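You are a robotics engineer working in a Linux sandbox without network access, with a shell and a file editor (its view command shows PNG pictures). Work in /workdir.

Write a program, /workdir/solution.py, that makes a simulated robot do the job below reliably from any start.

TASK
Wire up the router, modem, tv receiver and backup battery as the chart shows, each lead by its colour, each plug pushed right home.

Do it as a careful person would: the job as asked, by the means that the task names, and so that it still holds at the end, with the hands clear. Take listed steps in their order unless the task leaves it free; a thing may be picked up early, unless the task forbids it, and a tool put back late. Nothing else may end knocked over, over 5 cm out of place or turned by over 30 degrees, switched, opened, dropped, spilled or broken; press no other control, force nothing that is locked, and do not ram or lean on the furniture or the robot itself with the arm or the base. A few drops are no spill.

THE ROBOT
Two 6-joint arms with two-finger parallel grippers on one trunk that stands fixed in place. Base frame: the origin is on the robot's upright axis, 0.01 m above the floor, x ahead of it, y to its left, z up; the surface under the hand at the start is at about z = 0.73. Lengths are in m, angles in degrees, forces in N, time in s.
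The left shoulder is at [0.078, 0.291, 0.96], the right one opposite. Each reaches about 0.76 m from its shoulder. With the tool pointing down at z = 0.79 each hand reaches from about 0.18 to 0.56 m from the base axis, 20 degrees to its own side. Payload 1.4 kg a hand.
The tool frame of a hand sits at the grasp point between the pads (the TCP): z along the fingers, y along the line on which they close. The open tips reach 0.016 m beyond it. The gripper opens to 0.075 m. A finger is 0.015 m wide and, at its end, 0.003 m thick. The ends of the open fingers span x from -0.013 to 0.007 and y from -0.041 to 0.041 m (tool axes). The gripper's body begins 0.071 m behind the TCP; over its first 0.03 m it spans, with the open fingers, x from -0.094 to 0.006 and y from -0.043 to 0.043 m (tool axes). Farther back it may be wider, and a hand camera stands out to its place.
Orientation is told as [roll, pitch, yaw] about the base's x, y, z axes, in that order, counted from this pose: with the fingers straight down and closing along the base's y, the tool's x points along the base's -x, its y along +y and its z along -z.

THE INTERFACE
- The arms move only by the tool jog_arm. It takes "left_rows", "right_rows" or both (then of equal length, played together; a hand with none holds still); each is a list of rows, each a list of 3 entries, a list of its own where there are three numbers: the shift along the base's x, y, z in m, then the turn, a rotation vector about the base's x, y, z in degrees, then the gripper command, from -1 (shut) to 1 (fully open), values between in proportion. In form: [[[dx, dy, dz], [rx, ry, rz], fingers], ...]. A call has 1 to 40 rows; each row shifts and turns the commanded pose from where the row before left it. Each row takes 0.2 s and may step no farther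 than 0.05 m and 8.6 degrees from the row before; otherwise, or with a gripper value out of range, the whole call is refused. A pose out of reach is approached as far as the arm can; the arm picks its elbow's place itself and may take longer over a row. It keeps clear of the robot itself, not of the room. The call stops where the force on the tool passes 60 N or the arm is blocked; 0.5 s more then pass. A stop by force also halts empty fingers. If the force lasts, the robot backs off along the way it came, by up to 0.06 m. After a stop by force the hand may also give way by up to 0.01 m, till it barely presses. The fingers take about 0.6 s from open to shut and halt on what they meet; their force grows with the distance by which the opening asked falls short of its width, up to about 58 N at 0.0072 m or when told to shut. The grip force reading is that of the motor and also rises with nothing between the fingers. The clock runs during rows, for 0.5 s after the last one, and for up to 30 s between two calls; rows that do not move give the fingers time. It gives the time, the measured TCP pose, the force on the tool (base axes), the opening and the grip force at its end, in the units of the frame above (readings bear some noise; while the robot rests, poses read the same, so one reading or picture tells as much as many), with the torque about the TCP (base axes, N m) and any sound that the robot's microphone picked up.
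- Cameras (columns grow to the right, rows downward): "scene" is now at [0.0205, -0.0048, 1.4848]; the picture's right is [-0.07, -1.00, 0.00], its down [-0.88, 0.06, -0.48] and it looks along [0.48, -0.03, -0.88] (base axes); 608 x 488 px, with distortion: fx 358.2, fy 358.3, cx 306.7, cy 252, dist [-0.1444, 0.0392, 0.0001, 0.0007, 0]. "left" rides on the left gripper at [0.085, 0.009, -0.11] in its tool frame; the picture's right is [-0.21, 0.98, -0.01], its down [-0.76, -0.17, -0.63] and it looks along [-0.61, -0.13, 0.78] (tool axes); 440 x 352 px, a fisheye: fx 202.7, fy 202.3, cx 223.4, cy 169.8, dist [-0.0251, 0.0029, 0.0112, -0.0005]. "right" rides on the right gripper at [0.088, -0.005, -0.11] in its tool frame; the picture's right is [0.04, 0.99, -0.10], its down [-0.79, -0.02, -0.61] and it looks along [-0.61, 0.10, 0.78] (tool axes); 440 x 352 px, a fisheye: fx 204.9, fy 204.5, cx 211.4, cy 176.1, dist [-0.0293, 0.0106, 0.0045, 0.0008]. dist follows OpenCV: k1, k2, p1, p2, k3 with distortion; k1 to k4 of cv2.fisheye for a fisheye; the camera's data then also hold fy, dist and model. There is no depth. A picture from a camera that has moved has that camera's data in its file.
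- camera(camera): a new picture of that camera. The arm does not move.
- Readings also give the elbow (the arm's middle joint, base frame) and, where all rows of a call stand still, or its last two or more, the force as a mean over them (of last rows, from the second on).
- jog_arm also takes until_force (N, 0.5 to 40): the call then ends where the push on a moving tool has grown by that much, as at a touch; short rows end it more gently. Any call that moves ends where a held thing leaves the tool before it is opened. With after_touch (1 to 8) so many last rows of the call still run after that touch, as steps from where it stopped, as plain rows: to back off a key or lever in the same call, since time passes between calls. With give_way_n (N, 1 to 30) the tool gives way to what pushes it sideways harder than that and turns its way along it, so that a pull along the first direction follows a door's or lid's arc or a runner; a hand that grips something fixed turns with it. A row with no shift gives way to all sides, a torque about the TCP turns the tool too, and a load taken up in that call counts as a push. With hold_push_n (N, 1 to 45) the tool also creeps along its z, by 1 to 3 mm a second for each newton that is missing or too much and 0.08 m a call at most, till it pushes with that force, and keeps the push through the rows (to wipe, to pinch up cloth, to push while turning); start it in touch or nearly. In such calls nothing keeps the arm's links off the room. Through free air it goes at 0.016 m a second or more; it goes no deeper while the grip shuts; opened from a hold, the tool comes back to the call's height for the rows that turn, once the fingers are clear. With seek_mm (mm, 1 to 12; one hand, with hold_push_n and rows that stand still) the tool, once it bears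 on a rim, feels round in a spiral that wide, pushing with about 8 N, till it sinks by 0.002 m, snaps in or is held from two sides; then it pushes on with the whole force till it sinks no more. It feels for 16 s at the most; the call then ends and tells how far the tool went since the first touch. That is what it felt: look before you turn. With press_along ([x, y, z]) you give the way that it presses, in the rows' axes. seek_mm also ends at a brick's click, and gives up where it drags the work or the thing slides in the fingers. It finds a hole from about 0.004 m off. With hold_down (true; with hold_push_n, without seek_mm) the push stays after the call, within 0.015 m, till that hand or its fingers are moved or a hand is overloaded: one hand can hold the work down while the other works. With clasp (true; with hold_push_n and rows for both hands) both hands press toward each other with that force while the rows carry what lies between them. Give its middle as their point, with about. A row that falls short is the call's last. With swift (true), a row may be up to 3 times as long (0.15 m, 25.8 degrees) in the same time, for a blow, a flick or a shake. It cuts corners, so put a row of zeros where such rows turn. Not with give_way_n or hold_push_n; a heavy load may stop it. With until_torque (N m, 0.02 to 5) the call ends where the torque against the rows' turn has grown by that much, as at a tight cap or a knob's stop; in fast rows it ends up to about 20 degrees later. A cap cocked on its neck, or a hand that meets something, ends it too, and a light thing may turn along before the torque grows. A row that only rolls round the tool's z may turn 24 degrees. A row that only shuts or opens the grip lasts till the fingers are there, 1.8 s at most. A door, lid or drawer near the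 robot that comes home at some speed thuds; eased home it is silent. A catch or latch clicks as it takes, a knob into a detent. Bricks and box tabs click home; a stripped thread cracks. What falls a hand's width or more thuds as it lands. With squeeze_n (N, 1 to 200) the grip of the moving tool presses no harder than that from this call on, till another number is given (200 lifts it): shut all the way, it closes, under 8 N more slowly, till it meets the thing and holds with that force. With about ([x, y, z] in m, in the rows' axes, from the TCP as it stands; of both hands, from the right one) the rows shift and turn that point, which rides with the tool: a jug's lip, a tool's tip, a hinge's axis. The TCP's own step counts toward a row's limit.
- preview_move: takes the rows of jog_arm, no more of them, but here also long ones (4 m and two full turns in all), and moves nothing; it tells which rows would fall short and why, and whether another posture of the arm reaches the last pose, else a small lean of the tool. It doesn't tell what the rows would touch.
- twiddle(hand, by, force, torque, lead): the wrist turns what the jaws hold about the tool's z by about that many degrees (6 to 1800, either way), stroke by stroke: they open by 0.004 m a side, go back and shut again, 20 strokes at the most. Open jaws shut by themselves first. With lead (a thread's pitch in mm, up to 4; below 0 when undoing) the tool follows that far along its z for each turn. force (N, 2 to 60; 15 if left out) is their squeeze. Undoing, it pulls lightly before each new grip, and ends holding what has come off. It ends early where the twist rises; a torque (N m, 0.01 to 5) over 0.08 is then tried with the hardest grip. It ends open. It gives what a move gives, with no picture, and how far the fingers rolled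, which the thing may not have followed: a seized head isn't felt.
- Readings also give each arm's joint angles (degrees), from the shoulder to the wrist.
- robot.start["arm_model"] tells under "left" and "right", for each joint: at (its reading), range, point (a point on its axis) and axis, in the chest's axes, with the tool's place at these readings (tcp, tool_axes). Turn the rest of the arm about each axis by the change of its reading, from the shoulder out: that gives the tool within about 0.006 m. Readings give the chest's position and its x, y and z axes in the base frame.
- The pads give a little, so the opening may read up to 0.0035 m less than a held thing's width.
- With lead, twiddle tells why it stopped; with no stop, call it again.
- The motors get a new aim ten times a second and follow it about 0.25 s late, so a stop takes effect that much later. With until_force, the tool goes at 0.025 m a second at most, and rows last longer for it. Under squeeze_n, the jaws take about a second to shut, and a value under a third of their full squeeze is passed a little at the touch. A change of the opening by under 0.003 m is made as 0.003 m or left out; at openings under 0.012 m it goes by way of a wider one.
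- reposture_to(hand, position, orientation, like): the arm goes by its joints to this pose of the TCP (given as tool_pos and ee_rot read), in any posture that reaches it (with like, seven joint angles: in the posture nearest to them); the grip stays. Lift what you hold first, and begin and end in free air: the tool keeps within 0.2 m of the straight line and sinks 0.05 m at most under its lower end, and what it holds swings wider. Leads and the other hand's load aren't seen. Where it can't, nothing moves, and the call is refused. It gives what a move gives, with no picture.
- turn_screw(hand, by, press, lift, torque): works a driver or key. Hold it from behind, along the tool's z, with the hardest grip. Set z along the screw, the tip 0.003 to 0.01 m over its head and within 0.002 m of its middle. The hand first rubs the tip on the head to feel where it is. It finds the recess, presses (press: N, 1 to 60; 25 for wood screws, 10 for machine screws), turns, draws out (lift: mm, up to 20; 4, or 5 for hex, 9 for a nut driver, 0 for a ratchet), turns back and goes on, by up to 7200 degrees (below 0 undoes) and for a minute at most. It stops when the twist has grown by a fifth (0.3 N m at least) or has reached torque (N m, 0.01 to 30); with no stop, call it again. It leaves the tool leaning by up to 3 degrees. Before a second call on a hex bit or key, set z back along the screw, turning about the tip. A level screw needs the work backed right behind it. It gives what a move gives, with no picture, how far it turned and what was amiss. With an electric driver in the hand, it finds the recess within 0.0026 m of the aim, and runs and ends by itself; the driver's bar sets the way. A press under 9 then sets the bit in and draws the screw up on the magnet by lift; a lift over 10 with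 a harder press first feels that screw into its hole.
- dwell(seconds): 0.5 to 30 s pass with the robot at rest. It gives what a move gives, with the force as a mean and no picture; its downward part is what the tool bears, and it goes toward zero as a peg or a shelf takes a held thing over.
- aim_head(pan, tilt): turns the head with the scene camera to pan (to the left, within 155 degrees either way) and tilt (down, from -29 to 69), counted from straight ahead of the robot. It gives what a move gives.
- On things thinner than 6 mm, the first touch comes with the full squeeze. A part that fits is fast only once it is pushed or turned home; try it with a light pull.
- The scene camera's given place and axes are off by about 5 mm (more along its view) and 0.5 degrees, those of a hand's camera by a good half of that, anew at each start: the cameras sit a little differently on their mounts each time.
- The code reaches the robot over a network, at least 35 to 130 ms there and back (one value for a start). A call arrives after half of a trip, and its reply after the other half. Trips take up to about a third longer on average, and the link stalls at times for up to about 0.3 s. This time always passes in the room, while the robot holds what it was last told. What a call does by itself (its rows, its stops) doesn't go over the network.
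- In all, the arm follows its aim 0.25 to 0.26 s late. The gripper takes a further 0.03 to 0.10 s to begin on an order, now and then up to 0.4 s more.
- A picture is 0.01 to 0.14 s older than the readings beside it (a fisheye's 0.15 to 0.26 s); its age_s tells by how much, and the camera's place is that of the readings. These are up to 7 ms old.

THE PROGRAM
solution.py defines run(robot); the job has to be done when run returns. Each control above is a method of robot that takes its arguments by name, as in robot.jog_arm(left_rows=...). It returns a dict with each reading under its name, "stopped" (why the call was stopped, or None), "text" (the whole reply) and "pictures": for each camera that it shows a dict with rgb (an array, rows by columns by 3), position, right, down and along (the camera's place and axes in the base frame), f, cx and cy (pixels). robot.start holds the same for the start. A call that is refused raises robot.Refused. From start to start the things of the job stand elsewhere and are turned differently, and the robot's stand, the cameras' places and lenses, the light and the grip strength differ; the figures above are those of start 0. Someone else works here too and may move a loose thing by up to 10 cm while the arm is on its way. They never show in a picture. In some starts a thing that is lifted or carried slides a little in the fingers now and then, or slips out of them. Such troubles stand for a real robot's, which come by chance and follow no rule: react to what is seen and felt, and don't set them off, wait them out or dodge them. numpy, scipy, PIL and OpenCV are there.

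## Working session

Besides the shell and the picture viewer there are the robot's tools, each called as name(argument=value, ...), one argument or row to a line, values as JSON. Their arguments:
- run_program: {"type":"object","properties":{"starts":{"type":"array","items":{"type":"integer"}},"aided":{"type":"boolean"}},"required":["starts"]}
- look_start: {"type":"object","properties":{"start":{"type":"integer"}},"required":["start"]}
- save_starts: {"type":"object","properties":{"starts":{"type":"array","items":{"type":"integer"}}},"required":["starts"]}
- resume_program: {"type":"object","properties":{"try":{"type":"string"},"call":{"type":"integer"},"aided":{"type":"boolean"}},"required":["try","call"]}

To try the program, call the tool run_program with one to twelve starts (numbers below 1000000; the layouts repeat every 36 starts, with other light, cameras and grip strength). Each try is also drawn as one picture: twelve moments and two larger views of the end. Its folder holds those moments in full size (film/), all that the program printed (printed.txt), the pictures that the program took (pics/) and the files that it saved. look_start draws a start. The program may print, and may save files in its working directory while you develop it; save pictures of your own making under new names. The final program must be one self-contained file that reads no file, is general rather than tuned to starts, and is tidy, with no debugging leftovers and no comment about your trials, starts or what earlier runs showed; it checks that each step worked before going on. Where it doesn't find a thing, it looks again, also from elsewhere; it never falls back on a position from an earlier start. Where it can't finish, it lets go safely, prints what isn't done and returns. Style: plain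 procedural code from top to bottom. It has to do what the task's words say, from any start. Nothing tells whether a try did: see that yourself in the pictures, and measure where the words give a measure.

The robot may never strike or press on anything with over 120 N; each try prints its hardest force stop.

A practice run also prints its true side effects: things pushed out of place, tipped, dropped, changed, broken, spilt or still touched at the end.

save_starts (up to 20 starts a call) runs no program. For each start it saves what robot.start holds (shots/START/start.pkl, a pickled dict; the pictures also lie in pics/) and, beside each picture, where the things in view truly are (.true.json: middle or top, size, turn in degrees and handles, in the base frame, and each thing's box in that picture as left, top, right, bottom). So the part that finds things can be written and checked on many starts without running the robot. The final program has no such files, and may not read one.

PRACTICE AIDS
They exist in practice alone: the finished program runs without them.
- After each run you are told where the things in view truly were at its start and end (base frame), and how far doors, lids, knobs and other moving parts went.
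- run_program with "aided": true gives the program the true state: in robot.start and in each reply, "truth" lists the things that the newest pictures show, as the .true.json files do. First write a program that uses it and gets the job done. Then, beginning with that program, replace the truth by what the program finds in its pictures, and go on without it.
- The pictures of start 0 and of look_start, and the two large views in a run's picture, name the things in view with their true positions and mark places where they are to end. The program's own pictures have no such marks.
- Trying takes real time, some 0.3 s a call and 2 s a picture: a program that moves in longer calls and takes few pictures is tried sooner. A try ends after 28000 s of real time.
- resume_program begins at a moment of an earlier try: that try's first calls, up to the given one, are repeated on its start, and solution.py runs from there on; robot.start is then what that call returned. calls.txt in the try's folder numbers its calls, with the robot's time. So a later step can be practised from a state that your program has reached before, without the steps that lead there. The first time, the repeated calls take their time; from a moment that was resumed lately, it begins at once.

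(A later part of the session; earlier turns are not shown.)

```bash
cd /workdir/dev; cat src/70_main.py; cat src/10_head.py; cat xr.py; cat xh.py
```

```text
# ---------------------------------------------------------------- the job

ROUNDS = 60


def survey(job):
    """Finds the boxes and reads the chart, turning the head if need be; tells whether both were made out."""
    pan, tilt = job.state["head pan, tilt"]
    for left, up in ((0, 0), (0, 0), (0, 5), (8, 0), (-8, 0), (0, -5), (14, 8), (-14, 8)):
        if left or up:
            job.state = job.robot.aim_head(pan=pan + left, tilt=min(tilt - up, 68))
        picture = look(job, "scene")
        row = find_row(picture)
        chart = row and read_chart(picture, row[1])
        if chart:
            job.row, job.head, job.size = row
            job.colours, job.chart = chart[0], np.array([chart[1].min(0) - 0.01, chart[1].max(0) + 0.01])
            return True
    return False


def list_sockets(job):
    """The sockets from left to right, each with its lead's colour and the hands that can push a plug into it."""
    sockets = []
    for box in BOXES:
        for label, kind, y in box[8]:
            place, colour = on_box(box, [0, y, SOCKET_Z], job.size), job.colours[len(sockets)]
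            play = {hand: leeway(job, hand, tool_for(place - [0.022, 0, 0.005], 0, TILT)) for hand in SIDE}
            hands = [hand for hand in sorted(SIDE, key=lambda hand: -play[hand]) if play[hand] >= min(8 * DEG, max(play.values()))]
            sockets.append(SimpleNamespace(name=f"{box[0]} {label}", kind=kind, place=place, hands=hands, colour=colour,
                                           filled=False, home=False, pushes=0))
    for socket, other in permutations(sockets, 2):
        if socket.colour == other.colour:
            socket.side, socket.span = np.sign(socket.place[1] - other.place[1]), abs(socket.place[1] - other.place[1])
    return sockets


def next_lead(job):
    """The colour to go on with: from the middle of the table outward, so that each lead is laid over the others."""
    def cost(colour):
        found, ends = job.scene.maps[colour] > 0.4, [socket for socket in job.sockets if socket.colour == colour]
        out = abs(np.median(job.scene.grid[found, 1])) if found.any() else 1
        begun = any(socket.filled for socket in ends) or len(job.tried[colour]) > 0
        return (0 if begun else 0.2 + out - 0.3 * abs(ends[0].place[1] - ends[1].place[1])) + len(job.tried[colour]) // 8

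    return min(sorted({socket.colour for socket in job.sockets if not socket.filled}), key=cost)


def next_end(job, ends):
    """The end of a lead to go on with, and its socket: one at the table's edge comes first; the strands are to part, not to cross."""
    options = []
    for end, socket in product(ends, job.sockets):
        if socket.colour == end.colour and not socket.filled:
            end.socket = socket
            cost = 0 if final_grip(job, end) else 2 + 0.4 * min((grip.cost for grip in carrying_grips(job, end)), default=20)
            if not end.other.seated:
                left = (end.path[:12].mean(0) - end.other.path[:12].mean(0)) @ direction(hairpin_of(job, ends).heading + np.pi / 2)
                parting = (socket.place - end.other.place)[1] * socket.side
                cost += 3 * (left * socket.side < 0) + 8 * abs(parting - 0.13) + (end.kind != socket.kind)
                cost += 12 * (end.other.at_edge and len(job.tried[end.colour]) < 4)
            options.append((cost, end, socket))
    _, end, socket = min(options, key=itemgetter(0))
    whole_turns = 2 * np.pi * round((socket.side * 45 * DEG - end.ways[:28].mean() + np.pi) / (2 * np.pi))
    end.socket, end.heading, end.ways = socket, end.heading + whole_turns, end.ways + whole_turns
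    return end


def needs_turning(job, pin):
    """Whether a loose lead points away from the boxes, has a plug out of reach, or has given trouble as it lies."""
    tries = len(job.tried[pin.colour]) % 5
    hands = {hand for socket in job.sockets if socket.colour == pin.colour for hand in socket.hands}
    within_reach = [any(can_stand(job, hand, tool_for(end.place, end.heading, TILT), filled(job)) for hand in hands) and bool(end.kind)
                    for end in pin.ends]
    return abs(pin.heading) > 110 * DEG or sum(within_reach) < 2 - (tries > 0) or tries == 4 or any(end.hangs for end in pin.ends)


def handle(job, end):
    """Takes an end and plugs it in if it sits right in the hand for that; else lays it down to be taken better."""
    tried = job.tried[end.colour]
    count, grip = len(tried), approach(job, end)
    held = grip is not None and take(job, grip)
    if held and grip.final:
        kinds = {socket.kind for socket in job.sockets if socket.colour == end.colour and not socket.filled}
        misfit, kind = min((abs(held_width(job, grip.hand) - PLUGS[kind][0]), kind) for kind in kinds)
        if misfit < 1.1:
            set_kind(job, end, kind)
            if grip.hand in end.socket.hands and plug_in(job, end, grip):
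                return tried.clear()
    if held:
        lay_down(job, end, grip)
    if len(tried) == count:
        tried.append((grip.spot if grip else end).place)


def wire_up(job):
    """Plugs in one plug after another, looking at the table anew before each grip."""
    for _ in range(ROUNDS):
        if len(filled(job)) == len(job.sockets):
            return
        job.scene = head_view(job)
        colour = next_lead(job)
        ends = loose_ends(job, colour)
        if len(ends) == 2 and needs_turning(job, hairpin_of(job, ends)):
            turn_lead(job, hairpin_of(job, ends))
        else:
            end = next_end(job, ends)
            note("NEXT", end.colour, end.kind, (end.place[:2] / MM).round(), round(end.heading / DEG), round(end.score, 2), "L", len(end.path), "to", end.socket.name, len(job.tried[end.colour]))  # DEV
            if end.other.seated and (end.hangs or len(job.tried[colour]) % 5 == 4):
                haul_in(job, end)
            else:
                handle(job, end)
        mend(job, colour, ends[0].place)


def run(robot):
    if "_SNAP" in globals(): return finish(resume(robot))  # DEV
    job = begin(robot)
    for hand in SIDE:
        park(job, hand)
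    if not survey(job):
        print("Not done: the boxes and the chart could not be made out, so no lead is plugged in.")
        return
    for hand in SIDE:
        calibrate(job, hand)
        park(job, hand)
    job.sockets, job.tried = list_sockets(job), {colour: [] for colour in job.colours}
    note("size", job.size, ["".join(h[0] for h in s.hands) for s in job.sockets])  # DEV
    finish(job)  # DEV
def finish(job):  # DEV
    wire_up(job)
    for hand in SIDE:
        park(job, hand)
    look(job, "scene")  # DEV
    for socket in job.sockets:
        if not socket.home:
            print(f"Not done: the {socket.colour} lead is not {'pushed home in' if socket.filled else 'plugged into'} {socket.name}.")
"""Wires up the router corner: five leads, ten plugs, four boxes that stand screwed down in a row.

Places are told in the row's frame: its origin lies on the table below the middle of the boxes'
fronts, x points into the boxes, y to the left and z up. Poses are 4 x 4 matrices.
"""
import time
from contextlib import suppress
from itertools import islice, permutations, product
from operator import itemgetter
from types import SimpleNamespace

import cv2
import numpy as np
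from PIL import Image, ImageDraw, ImageFont
from scipy.optimize import least_squares
from scipy.spatial import cKDTree
from scipy.spatial.transform import Rotation

MM = 0.001
DEG = np.pi / 180
SIDE = {"left": 1, "right": -1}


# ---------------------------------------------------------------- geometry

def rot_x(a):
    return np.array([[1, 0, 0], [0, np.cos(a), -np.sin(a)], [0, np.sin(a), np.cos(a)]])


def rot_y(a):
    return np.array([[np.cos(a), 0, np.sin(a)], [0, 1, 0], [-np.sin(a), 0, np.cos(a)]])


def rot_z(a):
    return np.array([[np.cos(a), -np.sin(a), 0], [np.sin(a), np.cos(a), 0], [0, 0, 1]])


def make_pose(place, axes=np.eye(3)):
    pose = np.eye(4)
    pose[:3, :3], pose[:3, 3] = axes, place
    return pose


def inverse(pose):
    return make_pose(-pose[:3, :3].T @ pose[:3, 3], pose[:3, :3].T)


def carry(pose, points):
    return np.asarray(points) @ pose[:3, :3].T + pose[:3, 3]


def shifted(pose, shift):
    return make_pose(pose[:3, 3] + shift, pose[:3, :3])


def nudged(pose, step):
    """The pose shifted by step[:3] and turned in place by the rotation vector step[3:6]."""
    return make_pose(pose[:3, 3] + step[:3], cv2.Rodrigues(np.array(step[3:6], float))[0] @ pose[:3, :3])


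def step_between(start, goal):
    """The step that nudges one pose into another."""
    turn = Rotation.from_matrix(goal[:3, :3] @ start[:3, :3].T).as_rotvec()
    return np.r_[goal[:3, 3] - start[:3, 3], turn]


def unit(vectors):
    return vectors / (np.linalg.norm(vectors, axis=-1, keepdims=True) + 1e-12)


def direction(heading):
    return np.stack([np.cos(heading), np.sin(heading), np.zeros_like(heading)], -1)


def wrapped(angle):
    return (angle + np.pi) % (2 * np.pi) - np.pi


# ---------------------------------------------------------------- cameras

def project(picture, camera, points):
    """The pixels at which a camera at that pose sees the points."""
    x, y, z = np.moveaxis((np.asarray(points) - camera[:3, 3]) @ camera[:3, :3], -1, 0)
    k = picture["dist"]
    if picture["model"] == "fisheye":
        radius = np.hypot(x, y) + 1e-12
        angle = np.minimum(np.arctan2(radius, z), 1.5)
        gain = angle * np.polyval([k[3], k[2], k[1], k[0], 1], angle ** 2) / radius
        u, v = x * gain, y * gain
    else:
        x, y = x / z, y / z
        r2 = x * x + y * y
        gain = np.polyval([k[4], k[1], k[0], 1], r2)
        u = x * gain + 2 * k[2] * x * y + k[3] * (r2 + 2 * x * x)
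        v = y * gain + 2 * k[3] * x * y + k[2] * (r2 + 2 * y * y)
    return np.stack([picture["f"] * u + picture["cx"], picture["fy"] * v + picture["cy"]], -1)


def rays_of(picture, pixels):
    """Unit rays, in the camera's axes, through the pixels."""
    flat = (np.asarray(pixels, float) - [picture["cx"], picture["cy"]]) / [picture["f"], picture["fy"]]
    k = np.array(picture["dist"], float)
    if picture["model"] == "fisheye":
        radius = angle = np.linalg.norm(flat, axis=-1, keepdims=True) + 1e-12
        for _ in range(8):
            angle = radius / np.polyval([k[3], k[2], k[1], k[0], 1], angle ** 2)
        return np.concatenate([flat / radius * np.sin(angle), np.cos(angle)], -1)
    flat = cv2.undistortPointsIter(flat.reshape(-1, 1, 2), np.eye(3), k, None, None, (3, 20, 1e-9)).reshape(flat.shape)
    return unit(np.concatenate([flat, np.ones_like(flat[..., :1])], -1))


def told_camera(picture):
    """The camera's pose in the base frame as the picture's data tell it."""
    axes = np.column_stack([picture["right"], picture["down"], picture["along"]])
    return make_pose(picture["position"], Rotation.from_matrix(axes).as_matrix())


def grey_of(picture):
    return picture["rgb"].astype(np.float32) @ np.float32([0.3, 0.59, 0.11])


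def sample(image, pixels):
    """The image's values at a two-dimensional array of pixels."""
    pixels = np.float32(pixels)
    return cv2.remap(image, pixels[..., 0], pixels[..., 1], cv2.INTER_LINEAR, borderMode=cv2.BORDER_REPLICATE)


def paint_hull(mask, pixels, value=1):
    cv2.fillConvexPoly(mask, cv2.convexHull(np.int32(np.round(np.clip(pixels, -4000, 4000) * 16))), value, shift=4)


def corners(xs, ys, zs):
    return np.array([[x, y, z] for x in xs for y in ys for z in zs], float)


ROUNDS = 30
def finish(job):
    job.state=job.robot.dwell(seconds=0.5)
    job.rolls=getattr(job,"rolls",0)
    global ROUNDS
    ROUNDS=NR
    wire_up(job)
    head_view(job)
```

```bash
cd /workdir/dev; cat src/50_handling.py src/55_turning.py
```

```text
# ---------------------------------------------------------------- taking plugs up and laying them down

# A plug is pushed in with the fingers leaning toward its nose, their tips on the rear of its body.
TILT, GRIP_BEHIND = 33 * DEG, 11 * MM
PLUG_SQUEEZE, LEAD_SQUEEZE = 200, 18

# Where, and turned which ways, a hand may lay something down in front of the boxes.
LAY_PLACES = corners(np.arange(-0.216, -0.07, 0.023), np.arange(-0.525, 0.53, 0.025), [0])
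LAY_STEP = 10 * DEG
LAY_HEADINGS = np.arange(-18, 19) * LAY_STEP


def room_at(job, tool, sockets):
    """How far the hand keeps off the boxes, the chart, the trunk and the plugs in some sockets."""
    def gap(points, blocks):
        low, high = np.transpose(blocks, (1, 0, 2))[:, :, None]
        return np.linalg.norm(points - np.clip(points, low, high), axis=-1).min()

    points = carry(tool, HAND)
    return min(gap(points, box_blocks(job) + plug_blocks(sockets) + [job.chart]), gap(carry(job.row, points), [TRUNK]))


def can_stand(job, hand, tool, sockets, spare=3 * DEG):
    """Whether the hand can come down to this pose and go up again."""
    return leeway(job, hand, tool) > spare and leeway(job, hand, raised(tool)) > spare / 3 and room_at(job, tool, sockets) > 5 * MM


def reach_of(job, hand, tilt):
    """For each place and heading to lay down at, whether the hand can stand there with this tilt."""
    if (hand, tilt) not in job.reach:
        job.reach[hand, tilt] = np.array([[near and can_stand(job, hand, tool_for(place, heading, tilt), job.sockets)
                                           for heading, near in zip(LAY_HEADINGS, abs(LAY_HEADINGS - bearing(job, hand, place)) < 135 * DEG)]
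                                          for place in LAY_PLACES])
    return job.reach[hand, tilt]


def times_near(places, earlier, reach):
    """How many earlier places lie within reach of each of these."""
    return (np.linalg.norm((np.asarray(places)[..., None, :] - np.reshape(earlier, (-1, 3)))[..., :2], axis=-1) < reach).sum(-1)


def free_room(job, colour, paths):
    """A map of how far it is to the next thing on the table, but for these stretches of a lead."""
    scene = job.scene
    near = np.zeros(scene.bare.shape, np.uint8)
    cv2.polylines(near, [np.int32((path - scene.grid[0, 0])[:, 1::-1] / scene.cell) for path in paths], False, 1, round(0.044 / scene.cell))
    own = cv2.dilate(np.uint8(scene.maps[colour] > 0.25), np.ones((5, 5))) & near
    return cv2.distanceTransform(((scene.clutter < 0.3) | own) & scene.bare, cv2.DIST_L2, 3) * scene.cell


def ready_for(job, socket, places, headings):
    """Whether plugs that lay at these places and headings could be taken up for a socket."""
    ready = np.any([reach_of(job, hand, TILT) for hand in socket.hands], axis=0)
    away, nearest = cKDTree(LAY_PLACES).query(places)
    return ready[nearest, np.int32(np.round((wrapped(headings) - LAY_HEADINGS[0]) / LAY_STEP))] & (away < 0.03)


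def cheapest(job, grip, cost):
    """The cost, place and heading of the cheapest of the ways of laying down that the hand can reach."""
    cost = cost + 50 * ~reach_of(job, grip.hand, grip.tilt)
    i, j = np.unravel_index(cost.argmin(), cost.shape)
    return cost[i, j], LAY_PLACES[i], LAY_HEADINGS[j]


def plan_laying(job, end, grip):
    """The best way to lay down an end that is taken with this grip: free, within reach, and with little strain on its lead."""
    socket, headings = end.socket, LAY_HEADINGS - grip.turned
    plugs = LAY_PLACES[:, None] + direction(headings) * grip.back
    free = free_room(job, end.colour, [end.path[:30]])
    room = np.min([value_at(job.scene, free, plugs + direction(headings) * along) for along in (-0.025, 0, 0.02)], axis=0)
    cost = 6 * np.clip(1 - room / 0.04, 0, 1) ** 2 + 2 * np.linalg.norm(plugs - socket.place, axis=-1) + 8 * abs(plugs[..., 0] + 0.11)
    cost += 1.5 * times_near(plugs, [end.place] + job.tried[end.colour], 0.03) + 20 * np.maximum(-0.17 - plugs[..., 0], 0)

    root = end.path[:round((grip.back + 0.13) / TRACE_STEP)][-1]
    drawn = plugs - root
    bend = np.arctan2(drawn[..., 1], drawn[..., 0]) - headings
    cost += 0.8 * abs(bend) + 0.2 * abs(headings) + 5 * abs(np.linalg.norm(drawn, axis=-1) - np.linalg.norm(end.place - root))
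    for share, stray in product((0.1, 0.35, 0.6), (-15 * DEG, 15 * DEG)):
        cost += 0.7 * ~ready_for(job, socket, plugs, headings + share * bend + stray)
    cost += 0.25 * len(job.tried[end.colour]) * ~ready_for(job, socket, plugs, end.heading + 0.1 * (headings - end.heading))

    apart = plugs - end.other.place
    cost += 25 * np.clip(0.06 - socket.side * apart @ direction(end.other.heading + np.pi / 2), 0, 0.12)
    cost += 8 * end.other.seated * np.maximum(0.6 * socket.span - socket.side * apart[..., 1], 0)
    cost += 60 * np.maximum(np.linalg.norm(apart, axis=-1) - max(np.linalg.norm(end.place - end.other.place), socket.span + 0.13), 0)
    return cheapest(job, grip, cost)


def grip_on(job, hand, spot, reverse, tilt, behind, back=0.0, final=False):
    """A grip on a plug, or on its lead so far back from it, with the hand heading its way or the reverse."""
    twist = spot.heading - bearing(job, hand, spot.place)
    return SimpleNamespace(hand=hand, spot=spot, turned=wrapped(twist + reverse * np.pi) - twist, tilt=tilt, behind=behind,
                           back=back, final=final)


def grip_pose(grip, height):
    """The tool's pose for a grip, with the fingertips so high over what its spot lies on."""
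    heading = grip.spot.heading + grip.turned
    return tool_for(grip.spot.place + rot_z(heading) @ [-grip.behind, 0, height - VIEW_HEIGHT], heading, grip.tilt)


def final_grip(job, end):
    """The grip to push a plug in with, if a hand can take it so and it lies free enough."""
    tried = job.tried[end.colour]
    stretch = (-20, 16) if len(tried) < 3 else (-17, -2)
    if end.kind and crowding(end, *stretch) < 0.06 + 0.04 * len(tried) and times_near(end.place, tried, 8 * MM) < 2:
        for hand in end.socket.hands:
            grip = grip_on(job, hand, end, False, TILT, GRIP_BEHIND * job.size, final=True)
            if (abs(grip.turned) < 1 or len(tried) > 1) and can_stand(job, hand, grip_pose(grip, 0), filled(job)):
                return grip
    return None


def spots_along(job, end, places):
    """Spots on a lead at places along the path from its end, headed toward that end."""
    return [SimpleNamespace(colour=end.colour, kind="lead", view=job.scene, place=places[k], back=k * TRACE_STEP,
                            heading=end.ways[k - 1:k + 3].mean() - np.pi) for k in range(6, len(places) - 2, 2)]


def carrying_grips(job, end, wanted=0.0):
    """The best grip, for each hand and each way round, on an end or on its lead, about as far back from it as wanted."""
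    spots = [(end, along, 0.0) for along in (0, 7, -7) if end.kind and not wanted]
    spots += [(spot, 0, spot.back) for spot in spots_along(job, end, end.path) if spot.back < max(0.16, wanted + 0.02)]
    options, tried = [], job.tried[end.colour]
    for spot, along, back in spots:
        cost = 10 * crowding(spot, along - 9, along + 9) + abs(along) / 10 + 25 * abs(back - wanted)
        cost += (back > 0) * (1 + 3 * (len(tried) % 3 == 2)) + 1.5 * times_near(spot.place, tried, 12 * MM)
        options += [(cost + abs(tilt - 15) / 40, spot, along, back, tilt) for tilt in (15, 33, 0, -18) if on_table(spot.place, 8 * MM)]
    grips = []
    for hand, reverse in product(SIDE, (False, True)):
        for cost, spot, along, back, tilt in sorted(options, key=lambda option: option[0]):
            grip = grip_on(job, hand, spot, reverse, tilt * DEG, (4 + (along if reverse else -along)) * MM, back)
            if can_stand(job, hand, grip_pose(grip, 0), filled(job)):
                grip.cost = cost
                grips.append(grip)
                break
    return grips


def choose_grip(job, end, before=None):
    """The grip to push a plug in with or, failing that, the best one to move it with."""
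    def cost(grip):
        change = before is not None and (grip.hand != before.hand or abs(grip.turned - before.turned) > 1)
        return grip.cost + plan_laying(job, end, grip)[0] + change

    return final_grip(job, end) or min(carrying_grips(job, end), default=None, key=cost)


def set_kind(job, end, kind):
    """Notes what kind of plug an end has, and with that which socket is its own."""
    end.kind = kind
    if end.socket.kind != kind:
        end.socket = next(socket for socket in job.sockets if (socket.colour, socket.kind) == (end.colour, kind))


def look_closer(job, grip):
    """Takes the open hand over the spot of a grip and finds that anew with its camera; tells whether it is there."""
    spot = grip.spot
    job.opening[grip.hand] = (PLUGS.get(spot.kind, [7])[0] + 11) * MM
    if not travel(job, grip.hand, grip_pose(grip, 28 * MM)):
        return False
    view = hand_view(job, grip.hand, spot.place)
    seen = search_any_plug(job, view, spot.colour, spot.place, 14 * MM, spot.heading) if spot.kind in PLUGS else search_lead(view, spot)
    dev_view(job, seen)  # DEV
    if seen.score < 0.42:
        return False
    planned, spot.view, spot.place, spot.heading = spot.heading, view, seen.place, seen.heading
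    if spot.kind in PLUGS:
        set_kind(job, spot, seen.kind)
    elif not can_stand(job, grip.hand, grip_pose(grip, 0), filled(job), 1 * DEG):
        spot.heading = planned
    return True


def approach(job, end):
    """Brings a hand over an end; gives the grip that suits what its camera shows, or None."""
    grip = choose_grip(job, end)
    for again in (False, True, True):
        note("  grip", grip and (grip.hand, "FINAL" if grip.final else (round(grip.turned), round(grip.tilt / DEG), grip.back, round(grip.cost, 1))))  # DEV
        if grip is None:
            return None
        over = grip_pose(grip, 0)
        if not look_closer(job, grip):
            job.tried[end.colour].append(grip.spot.place)
            return None
        better = choose_grip(job, end, grip) if grip.spot is end and (grip.final or not again) else grip
        if better and better.hand == grip.hand and better.spot is grip.spot:
            if np.linalg.norm(step_between(over, grip_pose(better, 0))[3:]) < 25 * DEG:
                return better
        grip = better
    return None


def touch_down(job, grip):
    """Lowers the open fingers round a plug or lead till they rest on something; tells at what height."""
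    slide = direction(grip.spot.heading + grip.turned) * 3 * MM * np.sin(grip.tilt)
    settle(job, grip.hand, shifted(grip_pose(grip, 14 * MM), -slide), 2 * MM)
    for depth in (-5 * MM, -11 * MM, -17 * MM):
        ease(job, grip.hand, shifted(grip_pose(grip, depth), -slide))
        floor = stance_of(tool_now(job, grip.hand))[0][2] + VIEW_HEIGHT - grip.spot.place[2]
        if floor > depth + 3 * MM:
            break
    return floor


def held_width(job, hand):
    """The width of what the fingers hold, in mm at size 1."""
    return (job.state[hand + "_grip_width"] / MM + 0.9) / job.size


def let_go(job, hand):
    """Opens the fingers and lifts them off; leaning aside, they are first drawn out from under what they held."""
    set_fingers(job, hand, job.state[hand + "_grip_width"] + 0.016)
    tool = tool_now(job, hand)
    away = -0.02 * tool[:3, 2] * [1, 1, 0] * abs(tool[2, 1])
    move(job, hand, shifted(tool, away), raised(shifted(tool, away)))


def pinch(job, grip):
    """Shuts the fingers on a plug or lead, notes how it sits in them and lifts it; tells whether it came along."""
    hand = grip.hand
    set_fingers(job, hand, 0, 3, squeeze_n=PLUG_SQUEEZE if grip.spot.kind in PLUGS else LEAD_SQUEEZE)
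    tool = tool_now(job, hand)
    tips, heading, tilt = stance_of(tool)
    grip.held = tips_in_tool(tilt) @ make_pose([(grip.spot.place - tips) @ direction(heading), 0, 0])
    note("    shut: width", round(held_width(job, hand), 1), "ahead", round((grip.spot.place - tips) @ direction(heading) / MM, 1), "z", round(tips[2] / MM, 1), dev_plug(job, hand))  # DEV
    ease(job, hand, shifted(tool, [0, 0, 25 * MM]), stride=0.013)
    return job.state[hand + "_grip_width"] > 0.2 * MM and held_width(job, hand) < 21 and tool_now(job, hand)[2, 3] > tool[2, 3] + 10 * MM


def take(job, grip):
    """Sets the fingers down round a plug or lead and picks it up; tells whether it is held."""
    hand, spot = grip.hand, grip.spot
    place, sight = spot.place, spot.place - spot.view.eye
    for _ in range(3):
        floor = touch_down(job, grip)
        spot.place = place + sight * [1, 1, 0] / sight[2] * np.clip(floor, -6 * MM, 3 * MM)
        miss = abs(step_between(tool_now(job, hand), grip_pose(grip, floor))[:3] @ rot_z(spot.heading))
        note("    down: floor", round(floor / MM, 1), "miss", miss / MM, dev_plug(job, hand))  # DEV
        if miss[0] < (3 if grip.final else 6 if spot.kind in PLUGS else 14) * MM and miss[1] < 4 * MM:
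            break
    if floor < 9 * MM and miss[1] < 7 * MM and pinch(job, grip):
        return True
    let_go(job, hand)
    return False


def round_the_front(job, hand, goal):
    """Places by which a lead is drawn round the front of the boxes, not over them."""
    start, end = stance_of(tool_now(job, hand))[0], stance_of(goal)[0]
    stops = [[-0.09, start[1], TRAVEL_HEIGHT]] * bool(start[0] > -0.05) + [[-0.09, end[1], TRAVEL_HEIGHT]] * bool(end[0] > -0.07)
    return stops if abs(start[1] - end[1]) > 0.03 else []


def lay_down(job, end, grip):
    """Lays a held end flat on a free part of the table."""
    cost, place, heading = plan_laying(job, end, grip)
    note("  lay at", place[:2] / MM, "from", round(end.heading / DEG), "to", round((heading - grip.turned) / DEG), "cost", round(cost, 1))  # DEV
    goal = make_pose(place, rot_z(heading)) @ inverse(grip.held)
    travel(job, grip.hand, *(shifted(goal, [0, 0, z * MM]) for z in (30, 20, 8, 2, -2)), by=round_the_front(job, grip.hand, goal))
    note("    laid", dev_plug(job, grip.hand))  # DEV
    let_go(job, grip.hand)


# ---------------------------------------------------------------- turning a whole lead round

# Shares of the way across and of the way up. A lead is peeled off in an arc, and drawn out on a slope that keeps it taut.
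PEELING = [(0, 0), (0.03, 0.17), (0.13, 0.4), (0.3, 0.64), (0.5, 0.83), (0.75, 0.95), (1, 1)]
DRAWING = [(0, 0), (0.02, 0.1), (0.2, 0.3), (0.4, 0.5), (0.6, 0.68), (0.8, 0.85), (1, 1)]


def plan_turning(job, pin, grip):
    """The best way to lay out a lead that hangs from this grip: its plugs free, near their sockets and headed that way."""
    spot, sockets = grip.spot, [socket for socket in job.sockets if socket.colour == pin.colour]
    headings = wrapped(pin.heading + LAY_HEADINGS - spot.heading - grip.turned)
    ahead, left = direction(headings), direction(headings + np.pi / 2)
    along, across, _ = (pin.bend - spot.place) @ rot_z(pin.heading)
    bends = LAY_PLACES[:, None] + along * ahead + across * left
    mouths = bends + (pin.half - 0.033) * ahead
    last_down = LAY_PLACES[:, None] + (pin.half - abs(pin.half - spot.back) - 0.04) * ahead

    free = free_room(job, pin.colour, [end.path for end in pin.ends])
    cost = 1.2 * abs(headings) + 15 * abs(mouths[..., 0] + 0.095) + 40 * np.maximum(TABLE_X[0] + 0.03 - bends[..., 0], 0)
    cost += 30 * np.maximum(-0.105 - last_down[..., 0], 0)
    for x, y in product((-0.03, 0, 0.025), (-0.022, 0.022)):
        cost += 2.5 * np.clip(1 - value_at(job.scene, free, mouths + x * ahead + y * left) / 0.04, 0, 1) ** 2
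    cost += 8 * np.min([abs(socket.place[1] - socket.side * 0.09 - mouths[..., 1]) for socket in sockets], axis=0)
    cost += 3 * abs(np.mean([socket.place[1] for socket in sockets]) - mouths[..., 1])
    for socket, stray in product(sockets, (-30, -15, 0, 15, 30)):
        cost += 0.5 * ~ready_for(job, socket, mouths, headings + stray * DEG)
    return cheapest(job, grip, cost)


def turning_grip(job, pin):
    """The best grip to hang a lead from: as near to its bend as a hand can get."""
    options = []
    for end, strand in zip(pin.ends, pin.strands):
        for spot in spots_along(job, end, strand):
            sight = as_seen(job.scene, spot.place) + direction(spot.heading) * np.array([[-0.01], [0], [0.01]])
            cost = 25 * max(abs(pin.half - spot.back), 0.03) + 1.5 * times_near(spot.place, job.tried[pin.colour], 15 * MM)
            cost += 10 * crowding(spot, -12, 12) + 4 * (value_at(job.scene, job.scene.maps[pin.colour], sight).mean() < 0.2)
            cost += 3 * max(abs(wrapped(spot.heading - pin.heading)) - 25 * DEG, 0)
            options += [(cost + tilt / 50, spot, tilt) for tilt in (15, 33, 42) if on_table(spot.place, 8 * MM)]
    grips = []
    for hand, reverse in product(SIDE, (False, True)):
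        found = ((cost, grip_on(job, hand, spot, reverse, tilt * DEG, 4 * MM)) for cost, spot, tilt in sorted(options, key=itemgetter(0)))
        found = ((cost, grip) for cost, grip in found if can_stand(job, hand, grip_pose(grip, 6 * MM), filled(job)))
        grips += [(cost + plan_turning(job, pin, grip)[0], grip) for cost, grip in islice(found, 4)]
    return min(grips, key=itemgetter(0), default=(0, None))[1]


def sweep(job, grip, low, high, heading, shares):
    """Stances for a held lead from a low place to a high one, at these shares of the way across and of the way up."""
    places = low + (high - low) * np.array(shares)[:, [0, 0, 1]]
    limits, tilts = np.linspace(135, 105, len(places)) * DEG, np.linspace(grip.tilt, 12 * DEG, len(places))
    return np.c_[places, np.clip([heading - bearing(job, grip.hand, place) for place in places], -limits, limits), tilts]


def swing_over(job, grip, top, landing, place, heading):
    """Peels a held lead off the table up to a top, turns it on the way to a landing, draws it out down to a place and lets go."""
    hand = grip.hand
    up = sweep(job, grip, stance_of(tool_now(job, hand))[0], top, grip.spot.heading + grip.turned, PEELING)
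    down = sweep(job, grip, place, landing, heading, DRAWING)[::-1]
    move(job, hand, *poses_through(job, hand, [*up, down[0]]), stride=0.03)
    if not move(job, hand, *poses_through(job, hand, [stance_from(job, hand, tool_now(job, hand)), *down[1:]]), stride=0.025):
        here = stance_from(job, hand, tool_now(job, hand))
        move(job, hand, *poses_through(job, hand, [here, [-0.1, here[1], 0.005, 0.8 * here[3], 10 * DEG]]))
    let_go(job, hand)


def turn_lead(job, pin):
    """Hangs a lead up by its bend, turns it round in the air and lays it out in front of its sockets."""
    grip = turning_grip(job, pin)
    job.tried[pin.colour].append(grip.spot.place if grip else pin.bend)
    note("TURN", pin.colour, (pin.mouth[:2] / MM).round(), round(pin.heading / DEG), grip and (grip.hand, round(grip.turned), round(grip.tilt / DEG), round((pin.half - grip.spot.back) / MM)))  # DEV
    if grip and look_closer(job, grip) and take(job, grip):
        cost, place, heading = plan_turning(job, pin, grip)
        ahead = direction(pin.heading + heading - grip.spot.heading - grip.turned)
        height = min(pin.half + 0.8 * abs(pin.half - grip.spot.back) + 0.025, 0.4)
        landing = np.minimum(place + ahead * (height - 0.02) + [0, 0, height], [-0.06, 1, 1])
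        note("  out at", landing[:2] / MM, round(np.arctan2(ahead[1], ahead[0]) / DEG), "h", round(height / MM), "cost", round(cost, 1))  # DEV
        swing_over(job, grip, [-0.08, np.clip(pin.mouth[1], -0.45, 0.45), height], landing, place, heading)


def plan_hauling(job, end, grip):
    """The best place and heading to draw a lead to, with a good half of it between the fingers and its seated end."""
    start, seated = grip.spot.place * [1, 1, 0], end.other.place * [1, 1, 0]
    ways = np.linspace(start, LAY_PLACES, 20)
    cost = 60 * abs(np.linalg.norm(LAY_PLACES - seated, axis=1) - half_length(job, end.colour) - (0.03 if end.hangs else -0.02))
    cost += 8 * (value_at(job.scene, free_room(job, end.colour, [end.path]), ways) < 6 * MM).mean(0)
    cost += 2 * (end.socket.side * (LAY_PLACES - seated)[:, 1] > 0) + 10 * abs(LAY_PLACES[:, 0] + 0.17)
    x, y, _ = (seated - LAY_PLACES).T[..., None]
    askew = LAY_HEADINGS - (np.arctan2(y, x) / 2 if end.hangs else np.arctan2(y, x) + grip.turned + end.socket.side * 30 * DEG)
    return cheapest(job, grip, cost[:, None] + 3 * abs(wrapped(askew)))


def comb(job, grip, place, heading):
    """Slides the fingers over the table to a place while a lead runs through them, and picks it up there; tells whether it is held."""
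    hand, spot = grip.hand, grip.spot
    touch_down(job, grip)
    set_fingers(job, hand, 13 * MM)
    for x, y, yaw in np.linspace([*spot.place[:2], spot.heading + grip.turned], [*place[:2], heading], 14)[1:]:
        ease(job, hand, tool_for([x, y, stance_of(tool_now(job, hand))[0][2] - 2.5 * MM], yaw, grip.tilt), stride=0.01)
    spot.place, spot.heading = stance_of(tool_now(job, hand))[0], heading - grip.turned
    if pinch(job, grip):
        return True
    let_go(job, hand)
    return False


def haul_in(job, end):
    """Hangs up the free half of a lead whose other end is seated, so that it comes up and untwists, and lays it out anew."""
    half = half_length(job, end.colour)
    grips = carrying_grips(job, end, 0 if end.hangs else half - 0.05)
    grip = min(grips, default=None, key=lambda grip: grip.cost + plan_hauling(job, end, grip)[0])
    job.tried[end.colour].append(grip.spot.place if grip else end.place)
    note("  HAUL", end.hangs, grip and (grip.hand, grip.back, plan_hauling(job, end, grip)))  # DEV
    if grip and look_closer(job, grip):
        _, place, heading = plan_hauling(job, end, grip)
        if comb(job, grip, place, heading) if end.hangs else take(job, grip):
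            place = grip.spot.place if end.hangs else place
            top = np.array([-0.06, end.other.place[1], min(np.linalg.norm(place - end.other.place) - 0.01, half + 0.01)])
            swing_over(job, grip, top, top, place, heading)
```

```bash
cd /workdir/dev; cat src/30_arm.py
```

```text
# ---------------------------------------------------------------- the arms

# Joint angles count from the posture with the upper arm upright, the forearm ahead and the tool down.
FINGERS_DOWN = np.diag([-1.0, 1, -1])
LINKS = np.array([[20, 0, 0], [0, 0, 264], [245, 0, 60], [0, 0, -74], [0, 0, 0], [-44, 0, -166.3]]) * MM
JOINT_TURNS = (rot_z, rot_y, rot_y, rot_y, rot_x, rot_z)
JOINT_RANGE = np.array([[-148, 148], [-88, 118], [-64, 85], [-155, -2], [-88, 88], [-118, 118]]) * DEG
STIFFNESS = np.array([80, 80, 80, 10, 10, 10])
FRICTION = np.array([0.35, 0.6, 0.65, 0.6, 0.65, 0.35]) * DEG
UNREAD_GIVE = 0.047
TRAVEL_HEIGHT = 0.085

# The fingers are wedges. Their outline in the tool's frame, in mm: by z, the thickness and the front edge's x.
FINGER_BACK, FINGER_END = 6, 16
FINGER_Z = [-63, -47.3, -32, -16.2, -0.6, 12.8, 16]
FINGER_THICKNESS = [29.1, 22.9, 16.4, 9.9, 6, 3.9, 3.4]
FINGER_FRONT = [-79, -55.5, -42.7, -33, -22.6, -10.2, -5]

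# What the readings may be off by: the row's place and yaw, then for each arm its joints' zeros and their sag.
ERROR_SIZES = np.r_[[8 * MM] * 3, 0.7 * DEG, np.tile(np.array([1, 1.5, 1.5, 2.5, 2.5, 3, 1, 1, 1]) * DEG, 2)]
ERRORS_OF = {"left": slice(4, 13), "right": slice(13, 22)}


def shoulder_of(hand):
    return np.array([0.06, 0.3 * SIDE[hand], 0.96])


def tool_at(hand, joints):
    """The tool's pose in the base frame at these joint angles."""
    place, axes = shoulder_of(hand), np.eye(3)
    for turn, angle, link in zip(JOINT_TURNS, joints, LINKS):
        axes = axes @ turn(angle)
        place = place + axes @ link
    return make_pose(place, axes @ FINGERS_DOWN)


def joints_for(hand, tool):
    """The joint angles for a tool pose in the base frame; out of reach, the elbow is straight."""
    axes = tool[:3, :3] @ FINGERS_DOWN
    wrist = tool[:3, 3] - axes @ LINKS[5] - shoulder_of(hand)
    swing = np.arctan2(wrist[1], wrist[0])
    m = rot_z(-swing) @ axes
    pitch, lean, roll = np.arctan2(m[0, 2], m[2, 2]), -np.arcsin(m[1, 2]), np.arctan2(m[1, 0], m[1, 1])
    out, _, up = rot_z(-swing) @ wrist - LINKS[0] - rot_y(pitch) @ LINKS[3]
    upper, fore = LINKS[1, 2], np.linalg.norm(LINKS[2])
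    bend = np.arccos(np.clip((out ** 2 + up ** 2 - upper ** 2 - fore ** 2) / (2 * upper * fore), -1, 1))
    lift = np.arctan2(out, up) - np.arctan2(fore * np.sin(bend), upper + fore * np.cos(bend))
    elbow = bend - np.arctan2(LINKS[2, 0], LINKS[2, 2])
    return np.array([swing, lift, elbow, pitch - lift - elbow, lean, roll])


def joint_errors(errors, hand, joints):
    """How far the joints truly are from their readings: zeros, and sag by the weight that each bears."""
    zeros, sag = np.split(errors[ERRORS_OF[hand]], [6])
    upper, fore, tool = np.cumsum(joints[1:4])
    loads = np.array([0.6 * np.sin(upper) + 0.4 * np.cos(fore), np.cos(fore) - 0.3 * np.sin(tool), -np.sin(tool)])
    return zeros + np.r_[0, sag * loads, 0, 0]


def row_pose(job, errors):
    return nudged(job.row, np.r_[errors[:3], 0, 0, errors[3]])


def true_pose(job, hand, reading, errors=None):
    """Where in the row's frame the tool truly is when it reads like this."""
    errors = job.errors if errors is None else errors
    joints = joints_for(hand, reading)
    return inverse(row_pose(job, errors)) @ tool_at(hand, joints + joint_errors(errors, hand, joints))


def joints_to_read(job, hand, tool):
    """The joint readings at which the tool truly has this pose in the row's frame."""
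    joints = joints_for(hand, row_pose(job, job.errors) @ tool)
    return joints - joint_errors(job.errors, hand, joints)


def leeway(job, hand, tool):
    """How far the joint nearest to its end is from it, with the tool at this pose."""
    joints = joints_to_read(job, hand, tool)
    return np.minimum(joints - JOINT_RANGE[:, 0], JOINT_RANGE[:, 1] - joints).min()


def learn(job, misfit, noise):
    """Improves the known errors by one measurement; misfit(errors) is nought where they explain it."""
    errors = job.errors
    for _ in range(2):
        miss = misfit(errors)
        slopes = np.transpose([(misfit(errors + step) - miss) / 1e-5 for step in 1e-5 * np.eye(len(errors))])
        gain = job.doubt @ slopes.T @ np.linalg.inv(slopes @ job.doubt @ slopes.T + noise)
        errors = job.errors - gain @ (miss + slopes @ (job.errors - errors))
    job.errors, job.doubt = errors, job.doubt - gain @ slopes @ job.doubt


def read_pose(job, hand):
    axes = Rotation.from_euler("xyz", job.state[hand + "_ee_rot"], degrees=True).as_matrix()
    return make_pose(job.state[hand + "_tool_pos"], axes @ FINGERS_DOWN)


def tool_now(job, hand):
    """The tool's true pose; under load the links give a little more than the motors read."""
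    return true_pose(job, hand, tool_at(hand, joints_now(job, hand) - UNREAD_GIVE * lag_of(job, hand)))


def joints_now(job, hand):
    return joints_for(hand, read_pose(job, hand))


def lag_of(job, hand):
    """How far each joint trails its aim."""
    return joints_for(hand, job.aim[hand]) - joints_now(job, hand)


def tips_in_tool(tilt):
    """The fingertips' frame: between their lowest corners, level when the fingers lean ahead by the tilt."""
    return make_pose(np.array([FINGER_BACK, 0, FINGER_END]) * MM, FINGERS_DOWN @ rot_y(tilt))


def tool_for(place, yaw, tilt):
    """The tool pose with the fingertips at a place, leaning by the tilt toward the heading yaw."""
    return make_pose(place, rot_z(yaw)) @ inverse(tips_in_tool(tilt))


def finger_corners(opening, side, margin=0.0):
    """Points in the tool's frame whose hull holds one finger, grown by a margin in mm."""
    return np.vstack([corners((front, FINGER_BACK), side * (opening / 2 / MM + np.array([-margin, thick + margin])), [z + margin])
                      for z, thick, front in zip(FINGER_Z, FINGER_THICKNESS, FINGER_FRONT)]) * MM


# Points on the fingers, the gripper's body and its camera, in the tool's frame; and the block round the trunk that they may not enter.
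FINGERS = np.vstack([finger_corners(0.027, side) for side in (1, -1)])
HAND = np.vstack([FINGERS, (FINGERS[4:] + FINGERS[:-4]) / 2, corners((-94, -60, -27, 6), (-45, -15, 15, 45), (-71, -130)) * MM,
                  corners((65, 108), (-22, 22), (-98, -135)) * MM])
TRUNK = np.array([[-0.3, -0.45, 0], [0.164, 0.45, 1.02]])


# ---------------------------------------------------------------- moving

def fell_short(reply):
    return any("out of reach" in key for key in reply)


def send(job, hand, steps, **options):
    """Plays steps (shift and rotation vector, base axes) on one hand; tells whether all were made."""
    fingers = float(np.clip(job.opening[hand] / 0.0375 - 1, -1, 1))
    for first in range(0, len(steps), 40):
        part = steps[first:first + 40]
        rows = [[step[:3].tolist(), (step[3:] / DEG).tolist(), fingers] for step in part]
        job.state = job.robot.jog_arm(**{hand + "_rows": rows}, **options)
        job.sounds += str(job.state.get("heard", ""))
        if job.state.get("heard"): note("    heard", job.state["heard"])  # DEV
        if job.state["stopped"] or fell_short(job.state):
            note("    STOPPED", hand, job.state["stopped"], {k: v for k, v in job.state.items() if "reach" in k})  # DEV
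            job.aim[hand] = read_pose(job, hand)
            return False
        for step in part:
            job.aim[hand] = nudged(job.aim[hand], step)
    return True


def steps_through(aims, stride):
    steps = []
    for start, goal in zip(aims, aims[1:]):
        step = step_between(start, goal)
        count = max(1, int(np.ceil(max(np.linalg.norm(step[:3]) / stride, np.linalg.norm(step[3:]) / (8 * DEG)))))
        steps += [step / count] * count
    return steps


def aim_at(job, hand, *postures, stride=0.035, rest=0):
    """Takes the arm's aim through these joint angles, each kept within its range."""
    aims = [tool_at(hand, np.clip(joints, *(JOINT_RANGE + [1 * DEG, -1 * DEG]).T)) for joints in postures]
    return send(job, hand, steps_through([job.aim[hand]] + aims, stride) + [np.zeros(6)] * rest)


def move(job, hand, *poses, stride=0.035):
    """Takes the tool through true poses in the row's frame."""
    return aim_at(job, hand, *(joints_to_read(job, hand, pose) for pose in poses), stride=stride)


def ease(job, hand, goal, lead=0.0, stride=0.005):
    """Takes the tool to a near pose, leading each joint by what its friction holds it back; tells the joints' ways."""
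    joints = joints_to_read(job, hand, goal)
    ways = np.tanh((joints - joints_now(job, hand)) / (0.35 * FRICTION))
    aim_at(job, hand, joints + job.bias[hand] + ways * job.friction[hand] + lead, stride=stride)
    return ways


def settle(job, hand, goal, within, tries=2):
    """Eases the tool through free air till it is near enough to a pose, and learns how its joints lag."""
    for _ in range(tries):
        miss = step_between(tool_now(job, hand), goal)
        if np.linalg.norm(miss[:3]) < within and np.linalg.norm(miss[3:]) < 1.2 * DEG:
            return
        ways = ease(job, hand, goal)
        if (abs(lag_of(job, hand)) > 3 * DEG).any():
            return
        unforeseen = np.clip(lag_of(job, hand) - job.bias[hand] - ways * job.friction[hand], -FRICTION, FRICTION) * abs(ways)
        job.bias[hand] = np.clip(job.bias[hand] + 0.3 * unforeseen, -3 * FRICTION, 3 * FRICTION)
        job.friction[hand] = np.clip(job.friction[hand] + 0.12 * unforeseen * ways, 0.3 * FRICTION, 2.5 * FRICTION)


def lead_for(job, hand, joints, force, point):
    """How far the aim must lead each soft joint for a point of the tool to press with a force, and not tip."""
    tool, force = tool_at(hand, joints), job.row[:3, :3] @ force
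    slopes = [(carry(tool_at(hand, joints + step), point) - carry(tool, point)) / 1e-5 for step in 1e-5 * np.eye(6)]
    return slopes @ force / STIFFNESS


def stance_of(tool):
    """The fingertips' place, the heading and the tilt of a tool pose."""
    heading = np.arctan2(-tool[0, 1], tool[1, 1])
    ahead, _, up = rot_z(-heading) @ tool[:3, 2]
    return carry(tool, tips_in_tool(0)[:3, 3]), heading, np.arctan2(ahead, -up)


def bearing(job, hand, place):
    """The heading from an arm's shoulder to a place."""
    x, y, _ = place - carry(inverse(job.row), shoulder_of(hand))
    return np.arctan2(y, x)


def stance_from(job, hand, tool):
    """A tool pose as five numbers: the fingertips' place, the heading counted from their bearing, and the tilt."""
    place, heading, tilt = stance_of(tool)
    return np.r_[place, wrapped(heading - bearing(job, hand, place)), tilt]


def clear_of_trunk(job, tool):
    """The pose, taken as far ahead as is needed to keep the hand off the trunk."""
    points = abs(carry(job.row @ tool, HAND))
    beside = np.maximum(points - TRUNK[1], 0)[:, 1:].max(1)
    return shifted(tool, job.row[0, :3] * max(0, (TRUNK[1, 0] + 5 * MM - points[:, 0] - 4 * beside).max()))


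def poses_through(job, hand, stances):
    """Poses from the first stance through the others, wide round the shoulder. High up, the hand leans outward."""
    shoulder, stances, poses = carry(inverse(job.row), shoulder_of(hand)), np.array(stances), []
    nearest = min(0.33, *np.linalg.norm((stances[:, :3] - shoulder)[:, :2], axis=1))
    for start, end in zip(stances, stances[1:]):
        count = int(max(np.linalg.norm((end - start)[:3]) / 0.04, abs(end - start)[3] / (22 * DEG))) + 2
        for *place, twist, tilt in np.linspace(start, end, count)[1:]:
            out = (place - shoulder) * [1, 1, 0]
            place = place + unit(out) * max(0, nearest - np.linalg.norm(out))
            axes = rot_z(bearing(job, hand, place)) @ rot_y(min(0, 3 * (0.2 - place[2]))) @ rot_z(twist)
            poses.append(clear_of_trunk(job, make_pose(place, axes) @ inverse(tips_in_tool(tilt))))
    return poses


def path_between(job, hand, origin, goal, by):
    """Poses that take the fingertips by way of some places to a goal, turning the way that the wrist can."""
    start, end = stance_from(job, hand, origin), stance_from(job, hand, goal)
    stops = np.array([start[:3], *by, end[:3]])
    lengths = np.r_[0, np.cumsum(np.linalg.norm(np.diff(stops, axis=0), axis=1) + 1e-6)]
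    return poses_through(job, hand, np.c_[stops, start[3:] + np.outer(lengths / lengths[-1], (end - start)[3:])])[:-1] + [goal]


def raised(tool, height=TRAVEL_HEIGHT):
    """The pose, lifted as far as is needed to have the fingertips at this height."""
    return shifted(tool, [0, 0, max(0, height - stance_of(tool)[0][2])])


def travel(job, hand, *goals, by=()):
    """Lifts the hand clear of the boxes, takes it over and lowers it through the goals; tells whether it got there."""
    park(job, "left" if hand == "right" else "right")
    start = tool_now(job, hand)
    step = step_between(start, goals[0])
    near = np.linalg.norm(step[:2]) < 0.015 and np.linalg.norm(step[3:]) < 12 * DEG
    over = [] if near else [raised(start), *path_between(job, hand, raised(start), raised(goals[0]), by)]
    move(job, hand, *over, *goals)
    return np.linalg.norm(step_between(tool_now(job, hand), goals[-1])[:3]) < 0.03


def set_fingers(job, hand, opening, rows=1, **options):
    job.opening[hand] = opening
    send(job, hand, [np.zeros(6)] * rows, **options)


def look(job, camera):
    """A picture, taken once the arms have come to rest."""
    time.sleep(0.35)
    return job.robot.camera(camera=camera)["pictures"][camera]


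# ---------------------------------------------------------------- placing the hands by their cameras

def clear_of_hand(job, hand, picture, margin=2.0):
    """Which pixels of a hand's picture show neither the hand nor the dark outside the lens."""
    mask = np.zeros(picture["rgb"].shape[:2], np.uint8)
    cv2.circle(mask, (round(picture["cx"]), round(picture["cy"])), 212, 1, -1)
    for side in (1, -1):
        outline = project(picture, job.mount[hand], finger_corners(job.state[hand + "_grip_width"], side, margin))
        for first in range(0, len(outline) - 4, 4):
            paint_hull(mask, outline[first:first + 8], 0)
    body = corners((-94, 8), np.linspace(-1, 1, 7) * (35 + 500 * job.state[hand + "_grip_width"]), (-58, -200)) * MM
    paint_hull(mask, project(picture, job.mount[hand], body), 0)
    return mask > 0


def finger_edges(opening):
    """Points on the fingers' outline as their camera sees it, with points just along and just outside it."""
    def outline(z, out):
        half = opening / 2 / MM
        outer = np.c_[z * 0 + FINGER_BACK - 1.5, half + np.interp(z, FINGER_Z, FINGER_THICKNESS) + out, z]
        inner = np.c_[np.interp(z, FINGER_Z, FINGER_FRONT), z * 0 + half + 1.1 - out, z][5:]
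        end = [[FINGER_BACK - 1.7, half + 2.25 + z[-1] - 13, FINGER_END + out]] * 4
        one = np.vstack([outer, inner, end]) * MM
        return np.vstack([one, one * [1, -1, 1]])
    z = np.linspace(-46, 13, 20)
    return outline(z, 0), outline(z + 0.1, 0), outline(z, 0.1)


def find_mount(picture, grey, told, opening):
    """Where a hand's camera truly sits on the tool, by the outline of the dark fingers."""
    points, along, outside = finger_edges(opening)
    pixels = project(picture, told, points)
    normals = unit(project(picture, told, along) - pixels)[:, ::-1] * [1, -1]
    normals *= np.sign(((project(picture, told, outside) - pixels) * normals).sum(1))[:, None]

    def rise(at):
        return sample(grey, at + normals) - sample(grey, at - normals)

    shifts = corners(range(-18, 19), range(-18, 19), [0])[:, None, :2]
    pixels = pixels + shifts[np.clip(rise(pixels + shifts), -10, 25).sum(1).argmax()]
    slack, step = np.repeat([3 * MM, 0.4 * DEG], 3), np.zeros(6)
    for reach in (5, 3, 2):
        tried = pixels + np.arange(-reach, reach + 0.01, 0.125)[:, None, None] * normals
        rises = rise(tried)
        weights = np.maximum(rises - 0.7 * rises.max(0), 1e-9)[..., None]
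        edges, clear = (tried * weights).sum(0) / weights.sum(0), rises.max(0) > 12

        def misfit(x):
            across = ((project(picture, nudged(told, x * slack), points) - edges) * normals).sum(1)
            return np.r_[across * clear / 0.3, x]

        step = least_squares(misfit, step, loss="soft_l1", f_scale=1.5).x
        pixels = project(picture, nudged(told, step * slack), points)
    return nudged(told, step * slack)


def place_hand(job, hand, picture, reading=None, reaches=(7, 3, 2)):
    """The tool's true pose by the boxes in its camera's picture, or None; the arm's errors are learnt from it."""
    reading = read_pose(job, hand) if reading is None else reading
    guess = true_pose(job, hand, reading) @ job.mount[hand]
    fit = place_camera(picture, guess, job.size, reaches, clear_of_hand(job, hand, picture),
                       slack=reaches[0] * MM, size_slack=job.size_doubt)
    if fit is None:
        return None
    if fit.marks >= 8:
        share = job.size_doubt ** 2 / (job.size_doubt ** 2 + 0.001 ** 2)
        job.size += share * (fit.size - job.size)
        job.size_doubt = np.sqrt(job.size_doubt ** 2 + share * (fit.spread[6, 6] - job.size_doubt ** 2))
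    noise = 4 * fit.spread[:6, :6] + np.diag(np.repeat([1.5 * MM, 0.4 * DEG], 3) ** 2)
    learn(job, lambda errors: step_between(fit.camera, true_pose(job, hand, reading, errors) @ job.mount[hand]), noise)
    return fit.camera @ inverse(job.mount[hand])


def calibrate(job, hand):
    """Shows a hand's camera the boxes from several sides, to learn its mount and the arm's errors."""
    side, shots = SIDE[hand], []
    job.opening[hand] = 0.06
    for x, y, z, yaw, tilt in ((-0.14, 0.26, 0.13, -45, 5), (-0.09, 0.2, 0.1, 0, 30), (-0.03, 0.16, 0.13, -10, 55),
                               (-0.06, 0.04, 0.1, -20, 35), (-0.1, 0.08, 0.11, 45, 25), (-0.1, 0.16, 0.16, 10, 0)):
        pose = tool_for([x, y * side, z], yaw * side * DEG, tilt * DEG)
        if leeway(job, hand, pose) > 3 * DEG:
            move(job, hand, pose)
            shots.append((look(job, hand), read_pose(job, hand)))
    brightest = np.sort([grey_of(picture) for picture, _ in shots], axis=0)[-3:].mean(0)
    job.mount[hand] = find_mount(shots[0][0], brightest, job.mount[hand], job.state[hand + "_grip_width"])
    return sum(place_hand(job, hand, *shot, reaches=(30, 8, 3, 2)) is not None for shot in shots)


def park(job, hand):
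    """Takes a hand up and out to its side, out of the head camera's view, and sets its aim anew there."""
    goal = np.array([68 * SIDE[hand], 2, 20, -42, 0, 0]) * DEG
    if abs(joints_now(job, hand) - goal).max() < 4 * DEG:
        return
    for stride in (0.048, 0.03, 0.02):
        start = joints_for(hand, shifted(job.aim[hand], [0, 0, max(0, 0.85 - job.aim[hand][2, 3])]))
        if aim_at(job, hand, *np.linspace(start, goal, 7), stride=stride):
            break
    aim = tool_at(hand, goal)
    angles = Rotation.from_matrix(aim[:3, :3] @ FINGERS_DOWN).as_euler("xyz", degrees=True)
    with suppress(job.robot.Refused):
        job.state = job.robot.reposture_to(hand=hand, position=aim[:3, 3].tolist(), orientation=angles.tolist(),
                                           like=job.state[hand + "_joint angles"])
        job.aim[hand] = aim


def begin(robot):
    """What the program knows, as it stands at the start."""
    job = SimpleNamespace(robot=robot, state=robot.start, opening={hand: 0.06 for hand in SIDE},
                          errors=np.zeros(len(ERROR_SIZES)), doubt=np.diag(ERROR_SIZES ** 2), size_doubt=0.006, sounds="", reach={})
    job.aim = {hand: read_pose(job, hand) for hand in SIDE}
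    job.bias, job.friction = dict.fromkeys(SIDE, np.zeros(6)), dict.fromkeys(SIDE, 0.8 * FRICTION)
    job.mount = {hand: inverse(job.aim[hand]) @ told_camera(robot.start["pictures"][hand]) for hand in SIDE}
    return job
```

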